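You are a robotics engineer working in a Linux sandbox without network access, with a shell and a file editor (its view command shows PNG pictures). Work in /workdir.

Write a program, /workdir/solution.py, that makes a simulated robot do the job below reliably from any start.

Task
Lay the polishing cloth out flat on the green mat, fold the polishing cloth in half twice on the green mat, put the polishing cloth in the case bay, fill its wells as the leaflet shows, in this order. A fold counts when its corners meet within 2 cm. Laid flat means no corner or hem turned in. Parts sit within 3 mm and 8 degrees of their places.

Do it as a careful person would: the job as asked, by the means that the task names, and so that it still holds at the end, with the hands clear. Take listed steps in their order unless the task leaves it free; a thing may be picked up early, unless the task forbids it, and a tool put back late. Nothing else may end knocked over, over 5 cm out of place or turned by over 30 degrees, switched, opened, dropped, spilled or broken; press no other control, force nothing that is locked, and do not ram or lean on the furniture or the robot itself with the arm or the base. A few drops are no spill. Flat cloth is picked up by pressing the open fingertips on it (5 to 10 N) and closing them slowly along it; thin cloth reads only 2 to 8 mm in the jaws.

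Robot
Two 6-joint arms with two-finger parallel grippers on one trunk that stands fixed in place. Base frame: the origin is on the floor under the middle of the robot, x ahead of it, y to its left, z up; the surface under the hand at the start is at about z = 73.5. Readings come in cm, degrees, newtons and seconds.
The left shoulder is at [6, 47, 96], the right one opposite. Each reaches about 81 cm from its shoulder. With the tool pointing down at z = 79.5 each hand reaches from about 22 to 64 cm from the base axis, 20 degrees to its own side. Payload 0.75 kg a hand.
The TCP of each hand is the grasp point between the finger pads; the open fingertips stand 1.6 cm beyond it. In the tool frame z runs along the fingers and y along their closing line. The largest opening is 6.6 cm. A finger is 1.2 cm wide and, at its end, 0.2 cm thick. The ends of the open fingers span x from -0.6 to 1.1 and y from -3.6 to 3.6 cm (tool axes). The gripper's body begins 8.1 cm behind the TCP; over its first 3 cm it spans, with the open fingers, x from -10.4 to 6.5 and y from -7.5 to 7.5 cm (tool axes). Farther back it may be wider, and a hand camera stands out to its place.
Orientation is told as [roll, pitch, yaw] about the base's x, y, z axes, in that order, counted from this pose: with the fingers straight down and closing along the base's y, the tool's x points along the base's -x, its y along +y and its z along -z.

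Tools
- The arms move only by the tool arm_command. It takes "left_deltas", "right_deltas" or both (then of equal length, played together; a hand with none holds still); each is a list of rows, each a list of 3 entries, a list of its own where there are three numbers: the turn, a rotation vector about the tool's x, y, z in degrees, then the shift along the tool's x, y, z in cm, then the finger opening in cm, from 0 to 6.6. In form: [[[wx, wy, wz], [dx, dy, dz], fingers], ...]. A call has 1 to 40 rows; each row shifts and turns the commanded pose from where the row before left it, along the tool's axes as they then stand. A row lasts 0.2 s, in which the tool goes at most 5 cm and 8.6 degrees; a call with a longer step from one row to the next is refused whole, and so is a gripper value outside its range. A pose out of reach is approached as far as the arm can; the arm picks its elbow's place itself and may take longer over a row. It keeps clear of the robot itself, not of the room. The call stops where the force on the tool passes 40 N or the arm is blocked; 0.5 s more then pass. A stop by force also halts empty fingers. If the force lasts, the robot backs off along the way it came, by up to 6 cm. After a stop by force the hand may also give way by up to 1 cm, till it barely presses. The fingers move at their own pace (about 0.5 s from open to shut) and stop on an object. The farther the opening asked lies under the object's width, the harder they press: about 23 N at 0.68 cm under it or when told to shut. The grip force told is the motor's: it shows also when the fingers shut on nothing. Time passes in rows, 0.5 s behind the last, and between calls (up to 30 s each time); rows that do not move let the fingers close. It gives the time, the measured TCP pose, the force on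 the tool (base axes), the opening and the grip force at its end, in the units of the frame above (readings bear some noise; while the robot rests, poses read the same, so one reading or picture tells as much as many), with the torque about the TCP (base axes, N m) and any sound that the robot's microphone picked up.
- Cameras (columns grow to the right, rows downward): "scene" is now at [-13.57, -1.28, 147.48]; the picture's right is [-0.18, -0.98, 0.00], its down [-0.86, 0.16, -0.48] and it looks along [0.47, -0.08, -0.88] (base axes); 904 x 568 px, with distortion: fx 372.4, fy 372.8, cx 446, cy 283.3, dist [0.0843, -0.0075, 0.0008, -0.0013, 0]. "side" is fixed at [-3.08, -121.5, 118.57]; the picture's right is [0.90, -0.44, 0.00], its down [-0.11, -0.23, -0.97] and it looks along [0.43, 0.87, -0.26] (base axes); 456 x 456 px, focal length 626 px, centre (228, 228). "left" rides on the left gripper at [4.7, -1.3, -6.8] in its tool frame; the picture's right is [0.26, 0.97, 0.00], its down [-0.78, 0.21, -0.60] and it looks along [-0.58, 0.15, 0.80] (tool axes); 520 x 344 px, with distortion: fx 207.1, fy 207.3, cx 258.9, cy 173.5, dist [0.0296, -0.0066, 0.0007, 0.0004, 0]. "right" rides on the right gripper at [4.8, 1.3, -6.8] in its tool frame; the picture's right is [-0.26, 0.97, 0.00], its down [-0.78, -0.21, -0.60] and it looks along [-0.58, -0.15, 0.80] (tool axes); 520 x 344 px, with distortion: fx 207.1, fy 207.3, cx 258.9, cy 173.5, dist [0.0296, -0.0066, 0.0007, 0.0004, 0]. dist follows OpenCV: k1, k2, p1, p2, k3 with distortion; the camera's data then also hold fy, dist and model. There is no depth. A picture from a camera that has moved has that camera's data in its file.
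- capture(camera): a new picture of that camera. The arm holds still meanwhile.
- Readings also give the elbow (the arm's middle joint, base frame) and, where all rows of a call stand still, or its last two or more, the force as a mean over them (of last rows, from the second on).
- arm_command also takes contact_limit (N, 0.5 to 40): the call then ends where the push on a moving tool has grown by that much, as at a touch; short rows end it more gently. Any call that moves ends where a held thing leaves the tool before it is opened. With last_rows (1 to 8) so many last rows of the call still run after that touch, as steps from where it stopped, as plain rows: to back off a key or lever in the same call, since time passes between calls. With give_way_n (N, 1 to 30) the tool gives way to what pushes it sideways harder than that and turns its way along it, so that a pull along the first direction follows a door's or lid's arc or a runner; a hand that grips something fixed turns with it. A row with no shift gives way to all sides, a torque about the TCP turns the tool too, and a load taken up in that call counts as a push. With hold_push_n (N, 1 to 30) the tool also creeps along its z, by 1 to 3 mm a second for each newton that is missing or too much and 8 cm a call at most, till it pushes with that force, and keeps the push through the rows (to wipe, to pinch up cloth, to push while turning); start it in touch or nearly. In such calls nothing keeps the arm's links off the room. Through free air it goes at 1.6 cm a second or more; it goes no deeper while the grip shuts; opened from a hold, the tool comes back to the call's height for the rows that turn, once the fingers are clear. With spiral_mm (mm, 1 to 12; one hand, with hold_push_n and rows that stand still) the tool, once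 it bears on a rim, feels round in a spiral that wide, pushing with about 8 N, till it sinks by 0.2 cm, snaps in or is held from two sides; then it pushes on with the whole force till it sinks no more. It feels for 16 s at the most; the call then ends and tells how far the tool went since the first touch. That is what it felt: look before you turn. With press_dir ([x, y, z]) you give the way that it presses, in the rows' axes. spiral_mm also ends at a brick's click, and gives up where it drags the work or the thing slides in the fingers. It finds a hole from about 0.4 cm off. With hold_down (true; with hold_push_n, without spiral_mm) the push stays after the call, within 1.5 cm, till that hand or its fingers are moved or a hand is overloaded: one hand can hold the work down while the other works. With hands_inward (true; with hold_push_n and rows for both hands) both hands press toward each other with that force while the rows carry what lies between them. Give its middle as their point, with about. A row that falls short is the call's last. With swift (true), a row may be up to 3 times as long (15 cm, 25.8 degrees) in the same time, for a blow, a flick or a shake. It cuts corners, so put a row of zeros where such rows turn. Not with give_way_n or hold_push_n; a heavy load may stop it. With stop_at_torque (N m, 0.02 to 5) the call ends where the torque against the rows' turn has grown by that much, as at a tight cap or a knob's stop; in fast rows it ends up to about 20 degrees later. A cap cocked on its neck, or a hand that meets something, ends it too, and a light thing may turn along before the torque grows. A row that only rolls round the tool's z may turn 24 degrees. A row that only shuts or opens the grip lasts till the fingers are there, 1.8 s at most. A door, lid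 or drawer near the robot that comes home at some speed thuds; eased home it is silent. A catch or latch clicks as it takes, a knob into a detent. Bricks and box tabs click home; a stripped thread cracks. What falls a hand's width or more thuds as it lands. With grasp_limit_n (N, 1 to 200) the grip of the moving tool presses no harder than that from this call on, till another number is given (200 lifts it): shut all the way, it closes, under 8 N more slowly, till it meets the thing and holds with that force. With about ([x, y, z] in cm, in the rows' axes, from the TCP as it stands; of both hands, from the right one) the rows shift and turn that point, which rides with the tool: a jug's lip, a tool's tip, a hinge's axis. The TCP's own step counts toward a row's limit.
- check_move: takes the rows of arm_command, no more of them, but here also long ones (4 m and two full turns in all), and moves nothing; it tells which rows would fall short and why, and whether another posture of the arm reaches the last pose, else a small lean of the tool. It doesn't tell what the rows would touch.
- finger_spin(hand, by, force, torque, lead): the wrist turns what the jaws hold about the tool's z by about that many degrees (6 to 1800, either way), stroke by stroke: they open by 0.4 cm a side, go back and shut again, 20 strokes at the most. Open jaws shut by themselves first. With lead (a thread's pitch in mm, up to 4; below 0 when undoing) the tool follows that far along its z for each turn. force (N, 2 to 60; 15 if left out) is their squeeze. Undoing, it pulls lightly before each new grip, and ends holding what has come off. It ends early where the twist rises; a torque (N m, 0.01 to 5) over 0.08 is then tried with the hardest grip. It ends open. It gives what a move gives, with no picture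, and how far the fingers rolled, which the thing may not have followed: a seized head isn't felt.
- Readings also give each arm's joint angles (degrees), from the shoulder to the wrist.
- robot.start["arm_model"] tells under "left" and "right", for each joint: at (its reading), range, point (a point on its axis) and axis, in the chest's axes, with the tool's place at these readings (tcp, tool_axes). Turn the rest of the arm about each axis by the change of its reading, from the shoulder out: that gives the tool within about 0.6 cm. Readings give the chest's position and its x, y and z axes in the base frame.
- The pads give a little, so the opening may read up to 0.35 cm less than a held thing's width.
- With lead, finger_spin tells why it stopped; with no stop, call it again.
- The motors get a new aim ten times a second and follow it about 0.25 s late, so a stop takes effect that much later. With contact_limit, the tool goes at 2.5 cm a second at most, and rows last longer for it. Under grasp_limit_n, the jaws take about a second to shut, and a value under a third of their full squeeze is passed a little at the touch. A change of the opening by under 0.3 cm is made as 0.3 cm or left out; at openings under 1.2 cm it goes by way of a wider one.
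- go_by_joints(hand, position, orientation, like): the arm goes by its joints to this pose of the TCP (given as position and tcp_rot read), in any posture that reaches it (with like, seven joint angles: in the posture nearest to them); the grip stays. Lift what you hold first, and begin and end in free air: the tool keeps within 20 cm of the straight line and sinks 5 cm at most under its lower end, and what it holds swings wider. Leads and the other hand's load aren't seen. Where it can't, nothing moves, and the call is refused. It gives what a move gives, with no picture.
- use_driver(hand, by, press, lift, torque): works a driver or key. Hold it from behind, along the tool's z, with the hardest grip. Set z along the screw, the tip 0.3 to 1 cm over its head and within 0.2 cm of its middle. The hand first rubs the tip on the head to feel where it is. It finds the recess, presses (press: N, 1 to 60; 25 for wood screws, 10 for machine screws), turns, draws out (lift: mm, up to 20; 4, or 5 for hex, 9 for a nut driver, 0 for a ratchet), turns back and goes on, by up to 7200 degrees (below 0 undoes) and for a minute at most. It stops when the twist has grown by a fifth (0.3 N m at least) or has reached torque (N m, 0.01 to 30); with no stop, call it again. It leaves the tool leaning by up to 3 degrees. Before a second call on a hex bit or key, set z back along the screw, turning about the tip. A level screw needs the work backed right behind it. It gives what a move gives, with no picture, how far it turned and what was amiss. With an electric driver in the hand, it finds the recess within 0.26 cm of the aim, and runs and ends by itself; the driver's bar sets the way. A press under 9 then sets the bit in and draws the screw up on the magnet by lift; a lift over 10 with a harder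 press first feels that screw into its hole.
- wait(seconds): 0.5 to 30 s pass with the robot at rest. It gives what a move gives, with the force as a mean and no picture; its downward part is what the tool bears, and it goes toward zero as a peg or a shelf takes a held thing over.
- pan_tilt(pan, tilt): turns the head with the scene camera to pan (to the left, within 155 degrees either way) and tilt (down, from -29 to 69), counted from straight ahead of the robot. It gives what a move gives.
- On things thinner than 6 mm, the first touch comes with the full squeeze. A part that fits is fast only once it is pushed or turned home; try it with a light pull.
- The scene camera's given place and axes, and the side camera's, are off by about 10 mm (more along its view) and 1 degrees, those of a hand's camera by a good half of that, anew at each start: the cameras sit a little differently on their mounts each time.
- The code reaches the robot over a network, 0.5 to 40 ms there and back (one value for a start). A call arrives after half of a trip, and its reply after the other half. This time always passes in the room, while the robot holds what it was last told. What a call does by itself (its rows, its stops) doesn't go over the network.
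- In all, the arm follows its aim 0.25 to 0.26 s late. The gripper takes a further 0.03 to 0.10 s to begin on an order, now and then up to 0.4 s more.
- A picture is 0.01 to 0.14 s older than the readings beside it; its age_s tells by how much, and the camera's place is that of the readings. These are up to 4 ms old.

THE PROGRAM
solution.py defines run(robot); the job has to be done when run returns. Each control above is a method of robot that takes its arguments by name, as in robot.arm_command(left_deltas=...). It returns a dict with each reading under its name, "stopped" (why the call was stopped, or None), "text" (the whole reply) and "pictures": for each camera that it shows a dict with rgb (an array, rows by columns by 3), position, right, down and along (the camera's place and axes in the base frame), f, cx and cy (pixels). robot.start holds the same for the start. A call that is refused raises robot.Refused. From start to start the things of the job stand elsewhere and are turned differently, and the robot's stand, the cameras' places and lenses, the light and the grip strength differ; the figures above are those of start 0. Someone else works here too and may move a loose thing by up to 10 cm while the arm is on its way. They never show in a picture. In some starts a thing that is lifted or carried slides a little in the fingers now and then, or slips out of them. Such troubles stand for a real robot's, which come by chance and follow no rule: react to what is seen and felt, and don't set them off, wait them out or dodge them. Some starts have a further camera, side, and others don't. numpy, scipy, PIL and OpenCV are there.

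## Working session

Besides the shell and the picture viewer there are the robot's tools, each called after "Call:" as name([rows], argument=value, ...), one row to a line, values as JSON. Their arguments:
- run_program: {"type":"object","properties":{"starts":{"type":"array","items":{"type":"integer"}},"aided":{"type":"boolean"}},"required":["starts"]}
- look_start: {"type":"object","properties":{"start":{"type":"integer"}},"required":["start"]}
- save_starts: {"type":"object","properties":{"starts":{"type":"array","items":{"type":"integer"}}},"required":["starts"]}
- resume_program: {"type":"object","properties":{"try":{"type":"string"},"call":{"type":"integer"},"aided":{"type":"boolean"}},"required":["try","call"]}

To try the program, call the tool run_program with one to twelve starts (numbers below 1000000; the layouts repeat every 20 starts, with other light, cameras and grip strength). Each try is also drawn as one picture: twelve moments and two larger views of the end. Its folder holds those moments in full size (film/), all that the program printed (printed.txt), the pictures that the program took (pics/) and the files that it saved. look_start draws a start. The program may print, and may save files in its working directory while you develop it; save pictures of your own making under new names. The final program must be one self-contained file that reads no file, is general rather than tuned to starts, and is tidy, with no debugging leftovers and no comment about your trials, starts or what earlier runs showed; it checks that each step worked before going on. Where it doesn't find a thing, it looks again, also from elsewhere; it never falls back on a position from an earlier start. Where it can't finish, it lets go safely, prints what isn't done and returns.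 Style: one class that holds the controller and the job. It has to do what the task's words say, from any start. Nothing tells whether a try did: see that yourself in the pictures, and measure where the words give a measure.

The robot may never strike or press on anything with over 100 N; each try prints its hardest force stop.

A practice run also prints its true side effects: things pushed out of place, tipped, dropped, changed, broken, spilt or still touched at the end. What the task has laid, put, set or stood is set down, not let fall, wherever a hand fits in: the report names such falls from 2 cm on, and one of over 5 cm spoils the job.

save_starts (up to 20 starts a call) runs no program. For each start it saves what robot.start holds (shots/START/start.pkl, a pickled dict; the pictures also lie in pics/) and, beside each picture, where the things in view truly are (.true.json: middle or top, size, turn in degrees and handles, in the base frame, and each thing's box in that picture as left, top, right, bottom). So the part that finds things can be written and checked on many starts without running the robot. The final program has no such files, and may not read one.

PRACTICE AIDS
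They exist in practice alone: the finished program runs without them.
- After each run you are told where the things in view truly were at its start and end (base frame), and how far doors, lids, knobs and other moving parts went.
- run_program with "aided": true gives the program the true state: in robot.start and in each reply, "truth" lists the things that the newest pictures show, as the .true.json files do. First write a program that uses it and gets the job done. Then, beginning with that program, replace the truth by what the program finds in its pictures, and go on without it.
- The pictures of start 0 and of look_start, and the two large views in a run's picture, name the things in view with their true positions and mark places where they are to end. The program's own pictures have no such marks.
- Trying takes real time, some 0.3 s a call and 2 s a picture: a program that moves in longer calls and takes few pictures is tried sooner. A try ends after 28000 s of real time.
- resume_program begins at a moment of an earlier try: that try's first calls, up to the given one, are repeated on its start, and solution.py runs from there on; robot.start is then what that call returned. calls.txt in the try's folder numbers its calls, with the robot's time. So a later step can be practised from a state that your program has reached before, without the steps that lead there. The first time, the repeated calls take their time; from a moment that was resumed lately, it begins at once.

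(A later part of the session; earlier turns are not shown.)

View /workdir/tmp/m.png

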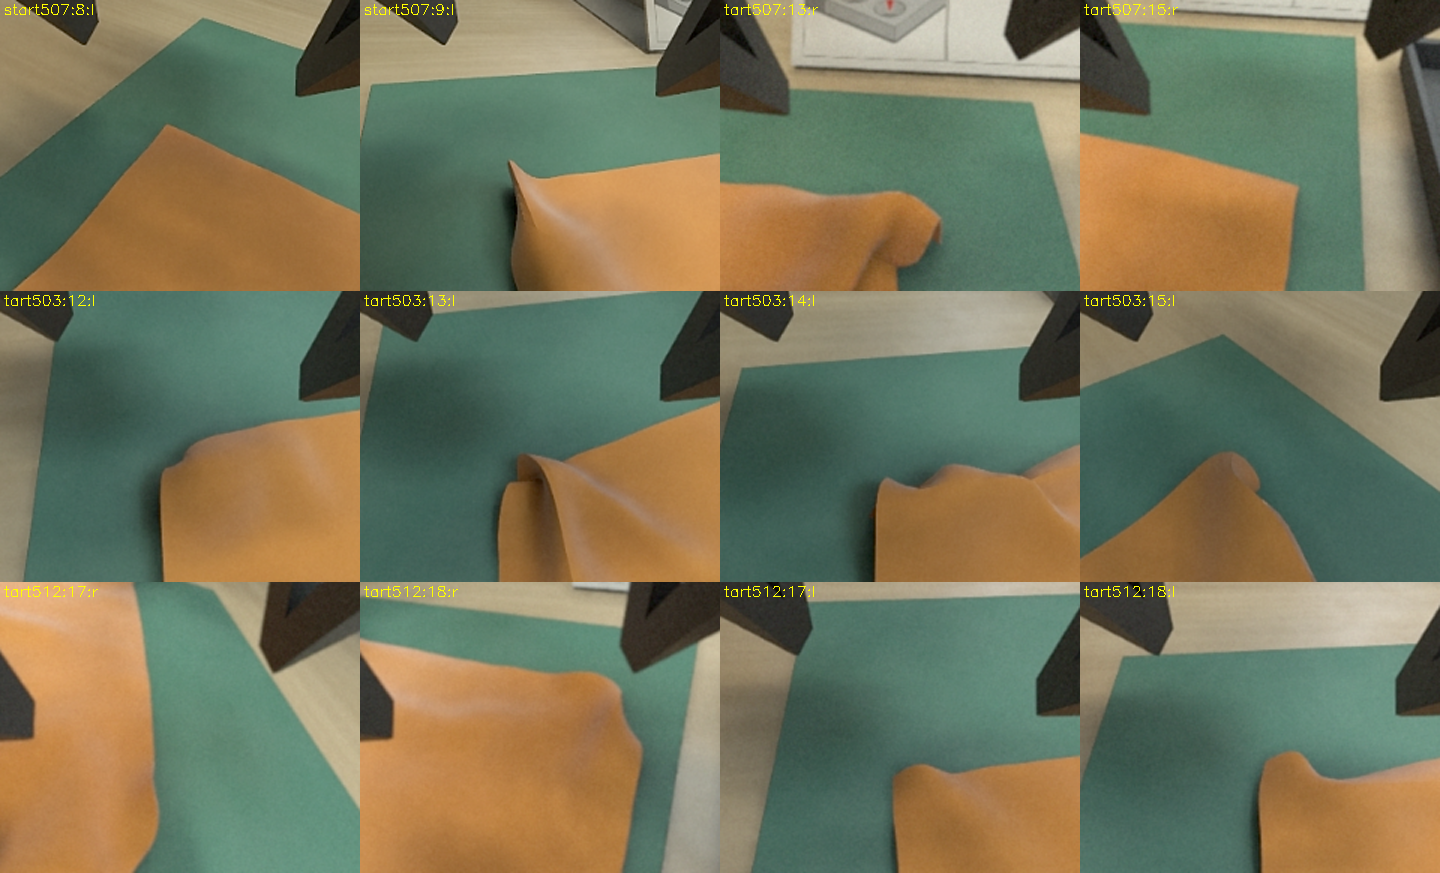

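```bash
cd /workdir && wc -l src/*.py && cat src/00_head.py src/10_arms.py
```

```text
   167 src/00_head.py
   277 src/10_arms.py
   234 src/20_cams.py
   120 src/30_cloth_sight.py
   193 src/40_cloth_hand.py
   254 src/45_flat.py
   263 src/50_fold.py
   241 src/60_parts_sight.py
   159 src/70_parts.py
    70 src/90_job.py
  1978 total
"""Lay out and fold a polishing cloth, put it in its case and fill the case's wells.

Lengths are in cm and angles in degrees, in the robot's base frame. A pose is
(point, axes) of the middle between the fingertips, where it truly is.
"""
import re
from itertools import permutations

import cv2
import numpy as np
from scipy.optimize import least_squares
from scipy.spatial.transform import Rotation

HANDS = ("left", "right")
SIDE = {"left": 1, "right": -1}
OTHER = {"left": "right", "right": "left"}
UP = np.array([0.0, 0.0, 1.0])
TOOL_DOWN = np.diag([-1.0, 1.0, -1.0])
TIP = np.array([0.4, 0.0, 1.6])     # the fingertips, from the TCP in tool axes
UPPER_ARM, FOREARM, HAND = 30.6, 30.0, 20.0
TRUNK_X = 23.5                      # near the table the hands keep this far ahead of the robot's middle
OPEN = 6.6
BODY = np.array([                   # boxes round the gripper, in tool axes from the fingertips
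    [[-3.4, -7.5, -10.1], [2.6, 7.5, -6.6]],
    [[-10.8, -2.5, -14.6], [2.6, 2.5, -9.7]],
    [[2.6, -3.5, -11.0], [6.3, 3.5, -7.9]],
    [[-4.5, -4.5, -23.0], [4.5, 4.5, -10.0]]])
BODY_CORNERS = np.array([[box[i, 0], box[j, 1], box[k, 2]] for box in BODY for i, j, k in np.ndindex(2, 2, 2)])

TABLE_Z = 73.5
MAT_Z = 73.7
TRAVEL_Z = 88.0                     # fingertips at this height clear all that stands on the table
TABLE_EDGE, TABLE_END = 24.0, 38.0  # from the mat's middle toward the robot, and to the left
MAT = 37.0                          # side of the green mat
CLOTH = 30.0                        # side of the cloth
INSET = 1.1                         # how far from its tip a corner is pinched
CASE_Z = 75.7                       # top of the case's block of wells
FLOOR_Z = 73.9                      # floor of the wells and the bay
WELL_DEPTH = 1.68                   # below the chamfer
BAY = np.array([0.0, 5.0, 0.0])     # the bay's middle, in the case's axes

# The parts in the leaflet's order. well: x, y and radius in the case's axes; grip: the fingertips' height
# over the foot; bands: (bottom, top, radius, colour) from the foot up; rings: (height, radius, half the arc)
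# of the edges that the camera of the holding hand sees.
PARTS = {
    "dust blower": {
        "well": (7.2, -12.1, 1.27), "grip": 3.5,
        "bands": ((0, 3.4, 1.2, "red"), (3.4, 5.7, 1.8, "red"), (5.7, 8.8, 0.3, None)),
        "rings": ((0, 1.18, 40), (6.8, 0.33, 110), (8.8, 0.17, 180))},
    "lens spray": {
        "well": (7.2, -7.1, 1.47), "grip": 3.6,
        "bands": ((0, 2.8, 1.4, None), (2.8, 6.4, 1.4, "cool"), (6.4, 8.8, 0.9, "blue")),
        "rings": ((0, 1.4, 70), (2.37, 1.41, 70), (5.0, 1.41, 60), (6.26, 0.94, 80), (8.8, 0.8, 180))},
    "dusting brush": {
        "well": (1.82, -12.1, 1.02), "grip": 2.8,
        "bands": ((0, 4.0, 0.95, "dark"), (4.0, 5.3, 0.8, None), (5.3, 7.2, 0.95, "brown")),
        "rings": ((0, 0.95, 70), (4.1, 0.8, 70), (5.3, 0.74, 70), (7.2, 0.68, 180))},
    "swab tube": {
        "well": (1.82, -7.1, 1.17), "grip": 4.2,
        "bands": ((0, 2.2, 1.1, None), (2.2, 4.9, 1.1, "dark"), (4.9, 6.5, 1.1, None), (6.5, 7.6, 1.15, "yellow")),
        "rings": ((0, 1.1, 70), (2.53, 1.11, 70), (5.1, 1.11, 60), (6.35, 1.16, 60), (7.55, 1.17, 180))},
    "grease pot": {
        "well": (-2.58, -9.6, 1.88), "grip": 2.1,
        "bands": ((0, 2.6, 1.78, None), (2.6, 3.6, 1.85, "slate")),
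        "rings": ((0, 1.8, 60), (2.6, 1.86, 60), (3.6, 1.85, 180))},
    "green filter": {
        "well": (-7.2, -12.1, 1.69), "grip": 1.9,
        "bands": ((0, 3.2, 1.6, "green"),), "rings": ((0, 1.6, 60), (3.2, 1.6, 180))},
    "red filter": {
        "well": (-7.2, -7.1, 1.69), "grip": 1.9,
        "bands": ((0, 3.2, 1.6, "red"),), "rings": ((0, 1.6, 60), (3.2, 1.6, 180))}}

STEPS = ["lay the cloth flat", "fold it twice", "put it in the bay"] + ["seat the " + name for name in PARTS]


def vec(*values):
    return np.array(values, float)


def norm(v):
    return np.linalg.norm(v, axis=-1)


def unit(v):
    return v / np.maximum(norm(v), 1e-9)[..., None]


def turn(rotvec):
    return Rotation.from_rotvec(rotvec, degrees=True).as_matrix()


def rotvec(matrix):
    return Rotation.from_matrix(matrix).as_rotvec(degrees=True)


def heading(v):
    return np.degrees(np.arctan2(v[1], v[0]))


def toward(angle):
    return vec(np.cos(np.radians(angle)), np.sin(np.radians(angle)), 0)


def wrap(angle, period=360.0):
    return (angle + period / 2) % period - period / 2


def above(value, limit, width):
    """A soft test: 0 well under the limit, 1 well over it."""
    return np.clip((value - limit) / width + 0.5, 0, 1)


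def at_height(point, z):
    return vec(point[0], point[1], z)


def grid(half_x, half_y, step):
    """Level offsets round the origin."""
    x, y = np.meshgrid(*(np.arange(-half, half + step / 2, step) for half in (half_x, half_y)))
    return np.stack([x.ravel(), y.ravel(), np.zeros(x.size)], -1)


def yaw_of(axes):
    """The yaw of a tool once it is stood upright the shortest way."""
    upright = turn(unit(np.cross(axes[:, 2], -UP)) * lean_of(axes)) @ axes
    return heading(-upright[:, 0])


def lean_of(axes):
    return np.degrees(np.arccos(np.clip(-axes[2, 2], -1, 1)))


def tool_axes(yaw, lean=0.0):
    """Fingers down, leaning forward along yaw, closing level and across it."""
    return turn(UP * yaw) @ turn(vec(0, -lean, 0)) @ TOOL_DOWN


class Job:
    """The controller and the job."""

    def __init__(self, robot):
        self.robot = robot
        self.reading = robot.start
        self.shoulder = {h: np.add(robot.start["arm_model"][h]["point"][1], robot.start["chest position"])
                         for h in HANDS}
        self.command = {h: self.read_tcp(h) for h in HANDS}
        self.opening = {h: OPEN for h in HANDS}
        self.arm_errors = {h: [] for h in HANDS}
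        self.told_mount, self.mount = {}, {}
        for h in HANDS:
            camera = self.camera_of(robot.start["pictures"][h])
            point, axes = self.command[h]
            self.told_mount[h] = (axes.T @ (camera["at"] - point) - TIP, axes.T @ camera["axes"])
            self.mount[h] = self.told_mount[h]
        self.gains = {name: np.ones(3) for name in HANDS + ("scene",)}
        self.head_error = np.zeros(6)
        self.mat, self.mat_axes = None, np.eye(3)
        self.grip_turn = {h: 0 for h in HANDS}
        self.grip_doubt = {h: np.inf for h in HANDS}
        self.let_go_at, self.tried = [], []
        self.line, self.fold_heading = None, 0
        self.held, self.lean = None, 0
        self.case, self.case_axes = None, np.eye(3)
        self.places = {}
        self.seated = []
        self.done = []

    # ------------------------------------------------------------------ arms

    def read_tcp(self, hand):
        angles = self.reading[hand + "_tcp_rot"]
        axes = Rotation.from_euler("xyz", angles, degrees=True).as_matrix() @ TOOL_DOWN
        return np.array(self.reading[hand + "_position"], float), axes

    def arm_plane(self, hand, point, axes):
        """The turn into the arm's upright plane, and a key for how near two postures are."""
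        wrist = point - HAND * axes[:, 2]
        return turn(UP * heading(wrist - self.shoulder[hand])), np.r_[point, wrist]

    def arm_error(self, hand, point, axes):
        """Shift and turn from a read pose to the true one, smoothed over all sightings but the last."""
        if not self.arm_errors[hand]:
            return np.zeros(3), np.eye(3)
        plane, key = self.arm_plane(hand, point, axes)
        keys, errors = (np.array(column) for column in zip(*self.arm_errors[hand][-40:]))

        def likeness(a):
            return 4 + np.exp(-(norm(a - keys) / 45) ** 2) + 0.05 * np.exp(-(norm(a - keys) / 20) ** 2)

        noise = np.diag([0.1] * (len(keys) - 1) + [0.001])
        error = likeness(key) @ np.linalg.solve(likeness(keys[:, None]) + noise, errors)
        return plane @ error[:3], turn(plane @ error[3:])

    def note_arm_error(self, hand, read, true):
        plane, key = self.arm_plane(hand, *read)
        error = np.r_[plane.T @ (true[0] - read[0]), plane.T @ rotvec(true[1] @ read[1].T)]
        self.arm_errors[hand].append((key, error))

    def true_pose(self, hand, point, axes):
        shift, rotation = self.arm_error(hand, point, axes)
        return point + shift, rotation @ axes

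    def tcp_for(self, hand, point, axes):
        read = point, axes
        for _ in range(3):
            shift, rotation = self.arm_error(hand, *read)
            read = point - shift, rotation.T @ axes
        return read[0] - read[1] @ TIP, read[1]

    def pose(self, hand):
        """Where the fingertips are."""
        point, axes = self.read_tcp(hand)
        return self.true_pose(hand, point + axes @ TIP, axes)

    def aim(self, hand):
        """Where the fingertips are told to be."""
        point, axes = self.command[hand]
        return self.true_pose(hand, point + axes @ TIP, axes)

    def reaches(self, hand, point, axes, margin=2.4):
        """Whether the arm gets there, margin within its limits and with the gripper's body over the table."""
        if max(point[2], MAT_Z) + (BODY_CORNERS @ axes[2]).min() < MAT_Z + 0.3:
            return False
        shift, rotation = self.arm_error(hand, point, axes)
        point, axes = point - shift, rotation.T @ axes
        wrist = point - axes @ TIP - HAND * axes[:, 2] - self.shoulder[hand]
        span, out = norm(wrist), norm(wrist[:2])
        if not 16 < span < UPPER_ARM + FOREARM - margin or (point[0] < TRUNK_X and point[2] < TABLE_Z + 9):
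            return False
        rise = np.arctan2(out, wrist[2]) - np.arccos((UPPER_ARM ** 2 + span ** 2 - FOREARM ** 2)
                                                     / (2 * UPPER_ARM * span))
        elbow = UPPER_ARM * (toward(heading(wrist)) * np.sin(rise) + UP * np.cos(rise))
        forearm = unit(wrist - elbow)
        bent_down = np.cross(forearm, axes[:, 2]) @ toward(heading(wrist) + 90)
        return np.degrees(rise) < 81.3 - margin and bent_down > 0.3 and forearm @ axes[:, 2] > -0.5

    @staticmethod
    def gripper_boxes(opening):
        fingers = np.array([[[-half, opening / 2, top], [half, opening / 2 + thick, top + 1.65]]
                            for half, thick, top in ((1.1, 0.9, -1.65), (1.6, 1.6, -3.3), (2.1, 2.3, -4.95), (2.6, 3, -6.6))])
        return np.concatenate([BODY, fingers])

    def off_gripper(self, points, pose, opening):
        """How far each of the points is from a gripper in this pose."""
        boxes, local = self.gripper_boxes(opening), (points - pose[0]) @ pose[1]
        local[:, 1] = np.abs(local[:, 1])
        return norm(np.maximum(np.maximum(boxes[:, :1] - local, local - boxes[:, 1:]), 0)).min(0)

    def clearance(self, point, axes, opening=OPEN, ignore=()):
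        """How far the gripper stays from the parts and, unless it works on one of them (ignore), the case."""
        balls = [np.r_[foot + axis * z, radius] for name, (foot, axis) in self.places.items() if name not in ignore
                 for low, high, radius, _ in PARTS[name]["bands"] for z in np.linspace(low + radius / 3, high - radius / 3, 3)]
        if self.case is not None and not ignore:
            balls += [np.r_[self.in_case(x, 14, CASE_Z - 0.8), 1] for x in np.arange(-9, 9.1, 1.2)]
        if not balls:
            return np.inf
        balls = np.array(balls)
        return (self.off_gripper(balls[:, :3], (point, axes), opening) - balls[:, 3]).min()

    def hands_apart(self, left, right):
        """How far the two grippers stay from each other in these poses."""
        shares = np.stack(np.meshgrid(*[np.linspace(0, 1, 5)] * 3), -1).reshape(-1, 1, 3)
        points = (BODY[:, 0] + shares * (BODY[:, 1] - BODY[:, 0])).reshape(-1, 3)
        return min(self.off_gripper(a[0] + points @ a[1].T, b, 4).min() for a, b in ((left, right), (right, left)))

    def bearing(self, hand, point):
        return heading(point - self.shoulder[hand])

    def leaning(self, hand, point, yaw=None, wish=0):
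        """Tool axes with this yaw that lean away from the shoulder as near to the wish as the reach allows; or None.

        High over the table they lean a little more, since a stretched arm reads its friction as a great force.
        """
        out = self.bearing(hand, point)

        def axes(lean):
            return turn(toward(out - 90) * lean) @ tool_axes(out if yaw is None else yaw)

        for lean in np.r_[np.arange(wish, 85, 2), np.arange(wish - 2, -1, -2)]:
            if self.reaches(hand, point, axes(lean)):
                for _ in range(int(np.clip(point[2] - MAT_Z - 4, 0, 5))):
                    lean += 2 * (not self.reaches(hand, point, axes(lean), 5) and self.reaches(hand, point, axes(lean + 2)))
                return axes(lean)
        return None

    @staticmethod
    def rows_between(start, end, step):
        """Rows that lead the hands together from start to end; each is {hand: (TCP point, axes, opening)}."""
        turns = {h: rotvec(start[h][1].T @ end[h][1]) for h in end}
        count = max(max(norm(end[h][0] - start[h][0]) / step, norm(turns[h]) / 8.3) for h in end)
        count = max(1, int(np.ceil(count)))
        return [{h: (start[h][0] + (end[h][0] - start[h][0]) * f, start[h][1] @ turn(turns[h] * f), end[h][2]) for h in end}
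                for f in np.arange(1, count + 1) / count]

    def present_row(self, hands):
        return {h: self.command[h] + (self.opening[h],) for h in hands}

    def route(self, ways, step=4.0):
        """Rows through the waypoints; each is {hand: (point, axes, opening)}, with None for no change."""
        rows = [self.present_row([h for way in ways for h in way])]
        for way in ways:
            goal = dict(rows[-1])
            for h, (point, axes, opening) in way.items():
                pose = goal[h][:2] if point is None else self.tcp_for(h, point, axes)
                goal[h] = pose + (goal[h][2] if opening is None else opening,)
            rows += self.rows_between(rows[-1], goal, step)
        return rows[1:]

    def holds(self, hand):
        return self.opening[hand] == 0 and self.reading[hand + "_opening"] > 0.05

    def play(self, rows, **options):
        """Send the rows; False if the robot stopped on the way.

        It also stops for its own friction, and where fingertips leave cloth that they only pressed on;
        then the rows are taken up again.
        """
        holding, false_stops = list(filter(self.holds, HANDS)), 0
        while rows:
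            passed = [self.present_row(rows[0])] + rows[:40]
            deltas = {h + "_deltas": [[rotvec(a[h][1].T @ b[h][1]).tolist(), (a[h][1].T @ (b[h][0] - a[h][0])).tolist(),
                                       float(b[h][2])] for a, b in zip(passed, passed[1:])] for h in rows[0]}
            lags = {h: self.command[h][0] - self.read_tcp(h)[0] for h in rows[0]}
            self.reading = self.robot.arm_command(**deltas, **options)
            stop = self.reading["stopped"] or "".join(line for line in self.reading["text"].splitlines() if "short by" in line)
            found = re.search(r"row (\d+)", stop)
            last = min(int(found.group(1)) if found else 40, len(passed) - 1)
            for h, (point, axes, self.opening[h]) in passed[last].items():
                self.command[h] = (point, axes)
            if "now the measured one" in stop:
                self.command = {h: self.read_tcp(h) for h in HANDS}
            elif stop:
                for h in lags:
                    self.place_command(h, [row[h] for row in passed[:last + 1]], h + " hand out of reach" in stop, lags[h])
            rows = rows[last:]
            if stop:
                false_stops += 1
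                harmless = "left the tool" in stop or ("passed its limit" in stop and self.way_is_free(passed[last]))
                if not harmless or false_stops > 6 or not all(map(self.holds, holding)):
                    return False
                rows = self.rows_between(self.present_row(lags), passed[last], 1.2) + rows
        return True

    def way_is_free(self, row):
        """Whether the hands touch nothing, with this row leading through the air or up from the table."""
        poses = {h: self.pose(h) for h in HANDS}
        rises = {h: row[h][0][2] - self.read_tcp(h)[0][2] for h in row}
        return (not self.held and self.hands_apart(*poses.values()) > 1
                and all((rise > 0.5 or poses[h][0][2] + min(rise, 0) > MAT_Z + 4)
                        and self.clearance(*poses[h], self.opening[h]) > 0.5 for h, rise in rises.items()))

    def place_command(self, hand, passed, short, lag):
        """After a stop the command lies on the rows' line, as far as the tool got, unless the arm fell short."""
        point, axes = self.read_tcp(hand)
        best = np.inf
        for a, b in zip(passed, passed[1:]):
            for f in np.linspace(0, 1, 11):
                pose = (a[0] + (b[0] - a[0]) * f, a[1] @ turn(rotvec(a[1].T @ b[1]) * f))
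                miss = norm(pose[0] - point) + 0.05 * norm(rotvec(pose[1].T @ axes))
                if miss < best:
                    best, self.command[hand] = miss, pose
        if best > 2.5 or short:
            self.command[hand] = (point + lag, axes)

    def move(self, hand, point, axes=None, opening=None, step=4.0, rest=0, **options):
        axes = self.aim(hand)[1] if axes is None else axes
        ways = [{hand: (point, axes, opening)}] + [{hand: (None, None, None)}] * rest
        return self.play(self.route(ways, step), **options)

    def steer(self, goals, **options):
        """One step to {hand: (point, axes)} that also makes up for how far the hand trails."""
        way = {}
        for h, (point, axes) in goals.items():
            (at, turned), (aim, aimed) = self.pose(h), self.aim(h)
            lag, twist = aim - at, rotvec(aimed @ turned.T)
            way[h] = (point + lag / max(1, norm(lag) / 2.5), turn(twist / max(1, norm(twist) / 7)) @ axes, None)
        return self.play(self.route([way], 1.5), **options)

    def station(self, hand, point=None, axes=None):
        """A pose, by default the present aim, as (point, yaw, least lean) with the yaw as the wrist counts it."""
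        if point is None:
            point, axes = self.aim(hand)
        out = self.bearing(hand, point)
        return point, out + wrap(yaw_of(axes) - out), lean_of(axes)

    def ways_along(self, stations, step=4.6):
        """Waypoints through a list of {hand: station} that lean as the reach needs; None if out of reach."""
        ways = []
        for start, end in zip(stations, stations[1:]):
            count = int(max(max(norm(end[h][0] - start[h][0]) / step, abs(end[h][1] - start[h][1]) / 24) for h in end)) + 1
            for f in np.arange(1, count + 1) / count:
                ways.append({})
                for h in end:
                    point, yaw, least = (u + (v - u) * f for u, v in zip(start[h], end[h]))
                    ways[-1][h] = (point, self.leaning(h, point, yaw, least), None)
                    if ways[-1][h][1] is None:
                        return None
        return ways

    def room_along(self, stations):
        """The least clearance on the way through these stations; far below zero if they are out of reach."""
        ways = self.ways_along(stations[:1] + stations)
        return -99 if ways is None else min(self.clearance(*way[h][:2], 3) for way in ways for h in way)

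    def carry(self, stations, step=2.5, **options):
        """Take the hands together from where they are through a list of {hand: station}."""
        ways = self.ways_along([{h: self.station(h) for h in stations[0]}] + stations, step)
        return ways is not None and self.play(self.route(ways, 4.95), **options)

    def approach(self, poses, opening):
        """Go over everything on the table to {hand: (point, axes)}."""
        start = {h: self.station(h) for h in poses}
        end = {h: self.station(h, *poses[h]) for h in poses}
        stations = [start]
        if any(norm((end[h][0] - start[h][0])[:2]) > 6 or abs(end[h][1] - start[h][1]) > 30 for h in poses):
            stations += [{h: (at_height(p, max(p[2], TRAVEL_Z)), yaw, lean) for h, (p, yaw, lean) in place.items()}
                         for place in (start, end)]
        ways = (self.ways_along(stations) or []) + [{h: poses[h] + (None,) for h in poses}]
        ways = [{h: way[h][:2] + (opening,) for h in way} for way in ways]
        return self.play(self.route(ways + [{h: (None, None, None) for h in poses}], 4.8))

    def grip(self, openings, **options):
        """Work the fingers through {hand: openings} with the arms still."""
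        count = max(len(o) for o in openings.values())
        return self.play([{h: self.command[h] + (o[min(i, len(o) - 1)],) for h, o in openings.items()}
                          for i in range(count)], **options)

    def parking(self, hand):
        return self.shoulder[hand] + vec(18, 0, 8), tool_axes(-10 * SIDE[hand])

    def park(self, *hands):
        """Raise the hands, then draw them back beside the shoulders."""
        hands, opening = hands or HANDS, None if self.held else OPEN
        if "left" in hands and self.hands_apart(*map(self.pose, HANDS)) < 5:
            self.move("left", self.aim("left")[0] + vec(0, 12, 3))
        if not self.approach({h: self.parking(h) for h in hands}, opening):
            for h in 2 * hands:
                point = self.pose(h)[0]
                self.move(h, point + UP * 2 - toward(self.bearing(h, point)) * 6 * (point[2] > TABLE_Z + 1.5))
                self.approach({h: self.parking(h)}, opening)
        for h in hands:
            if norm(self.pose(h)[0] - self.aim(h)[0]) > 2:
                self.command[h] = self.read_tcp(h)
                self.approach({h: self.parking(h)}, opening)
```

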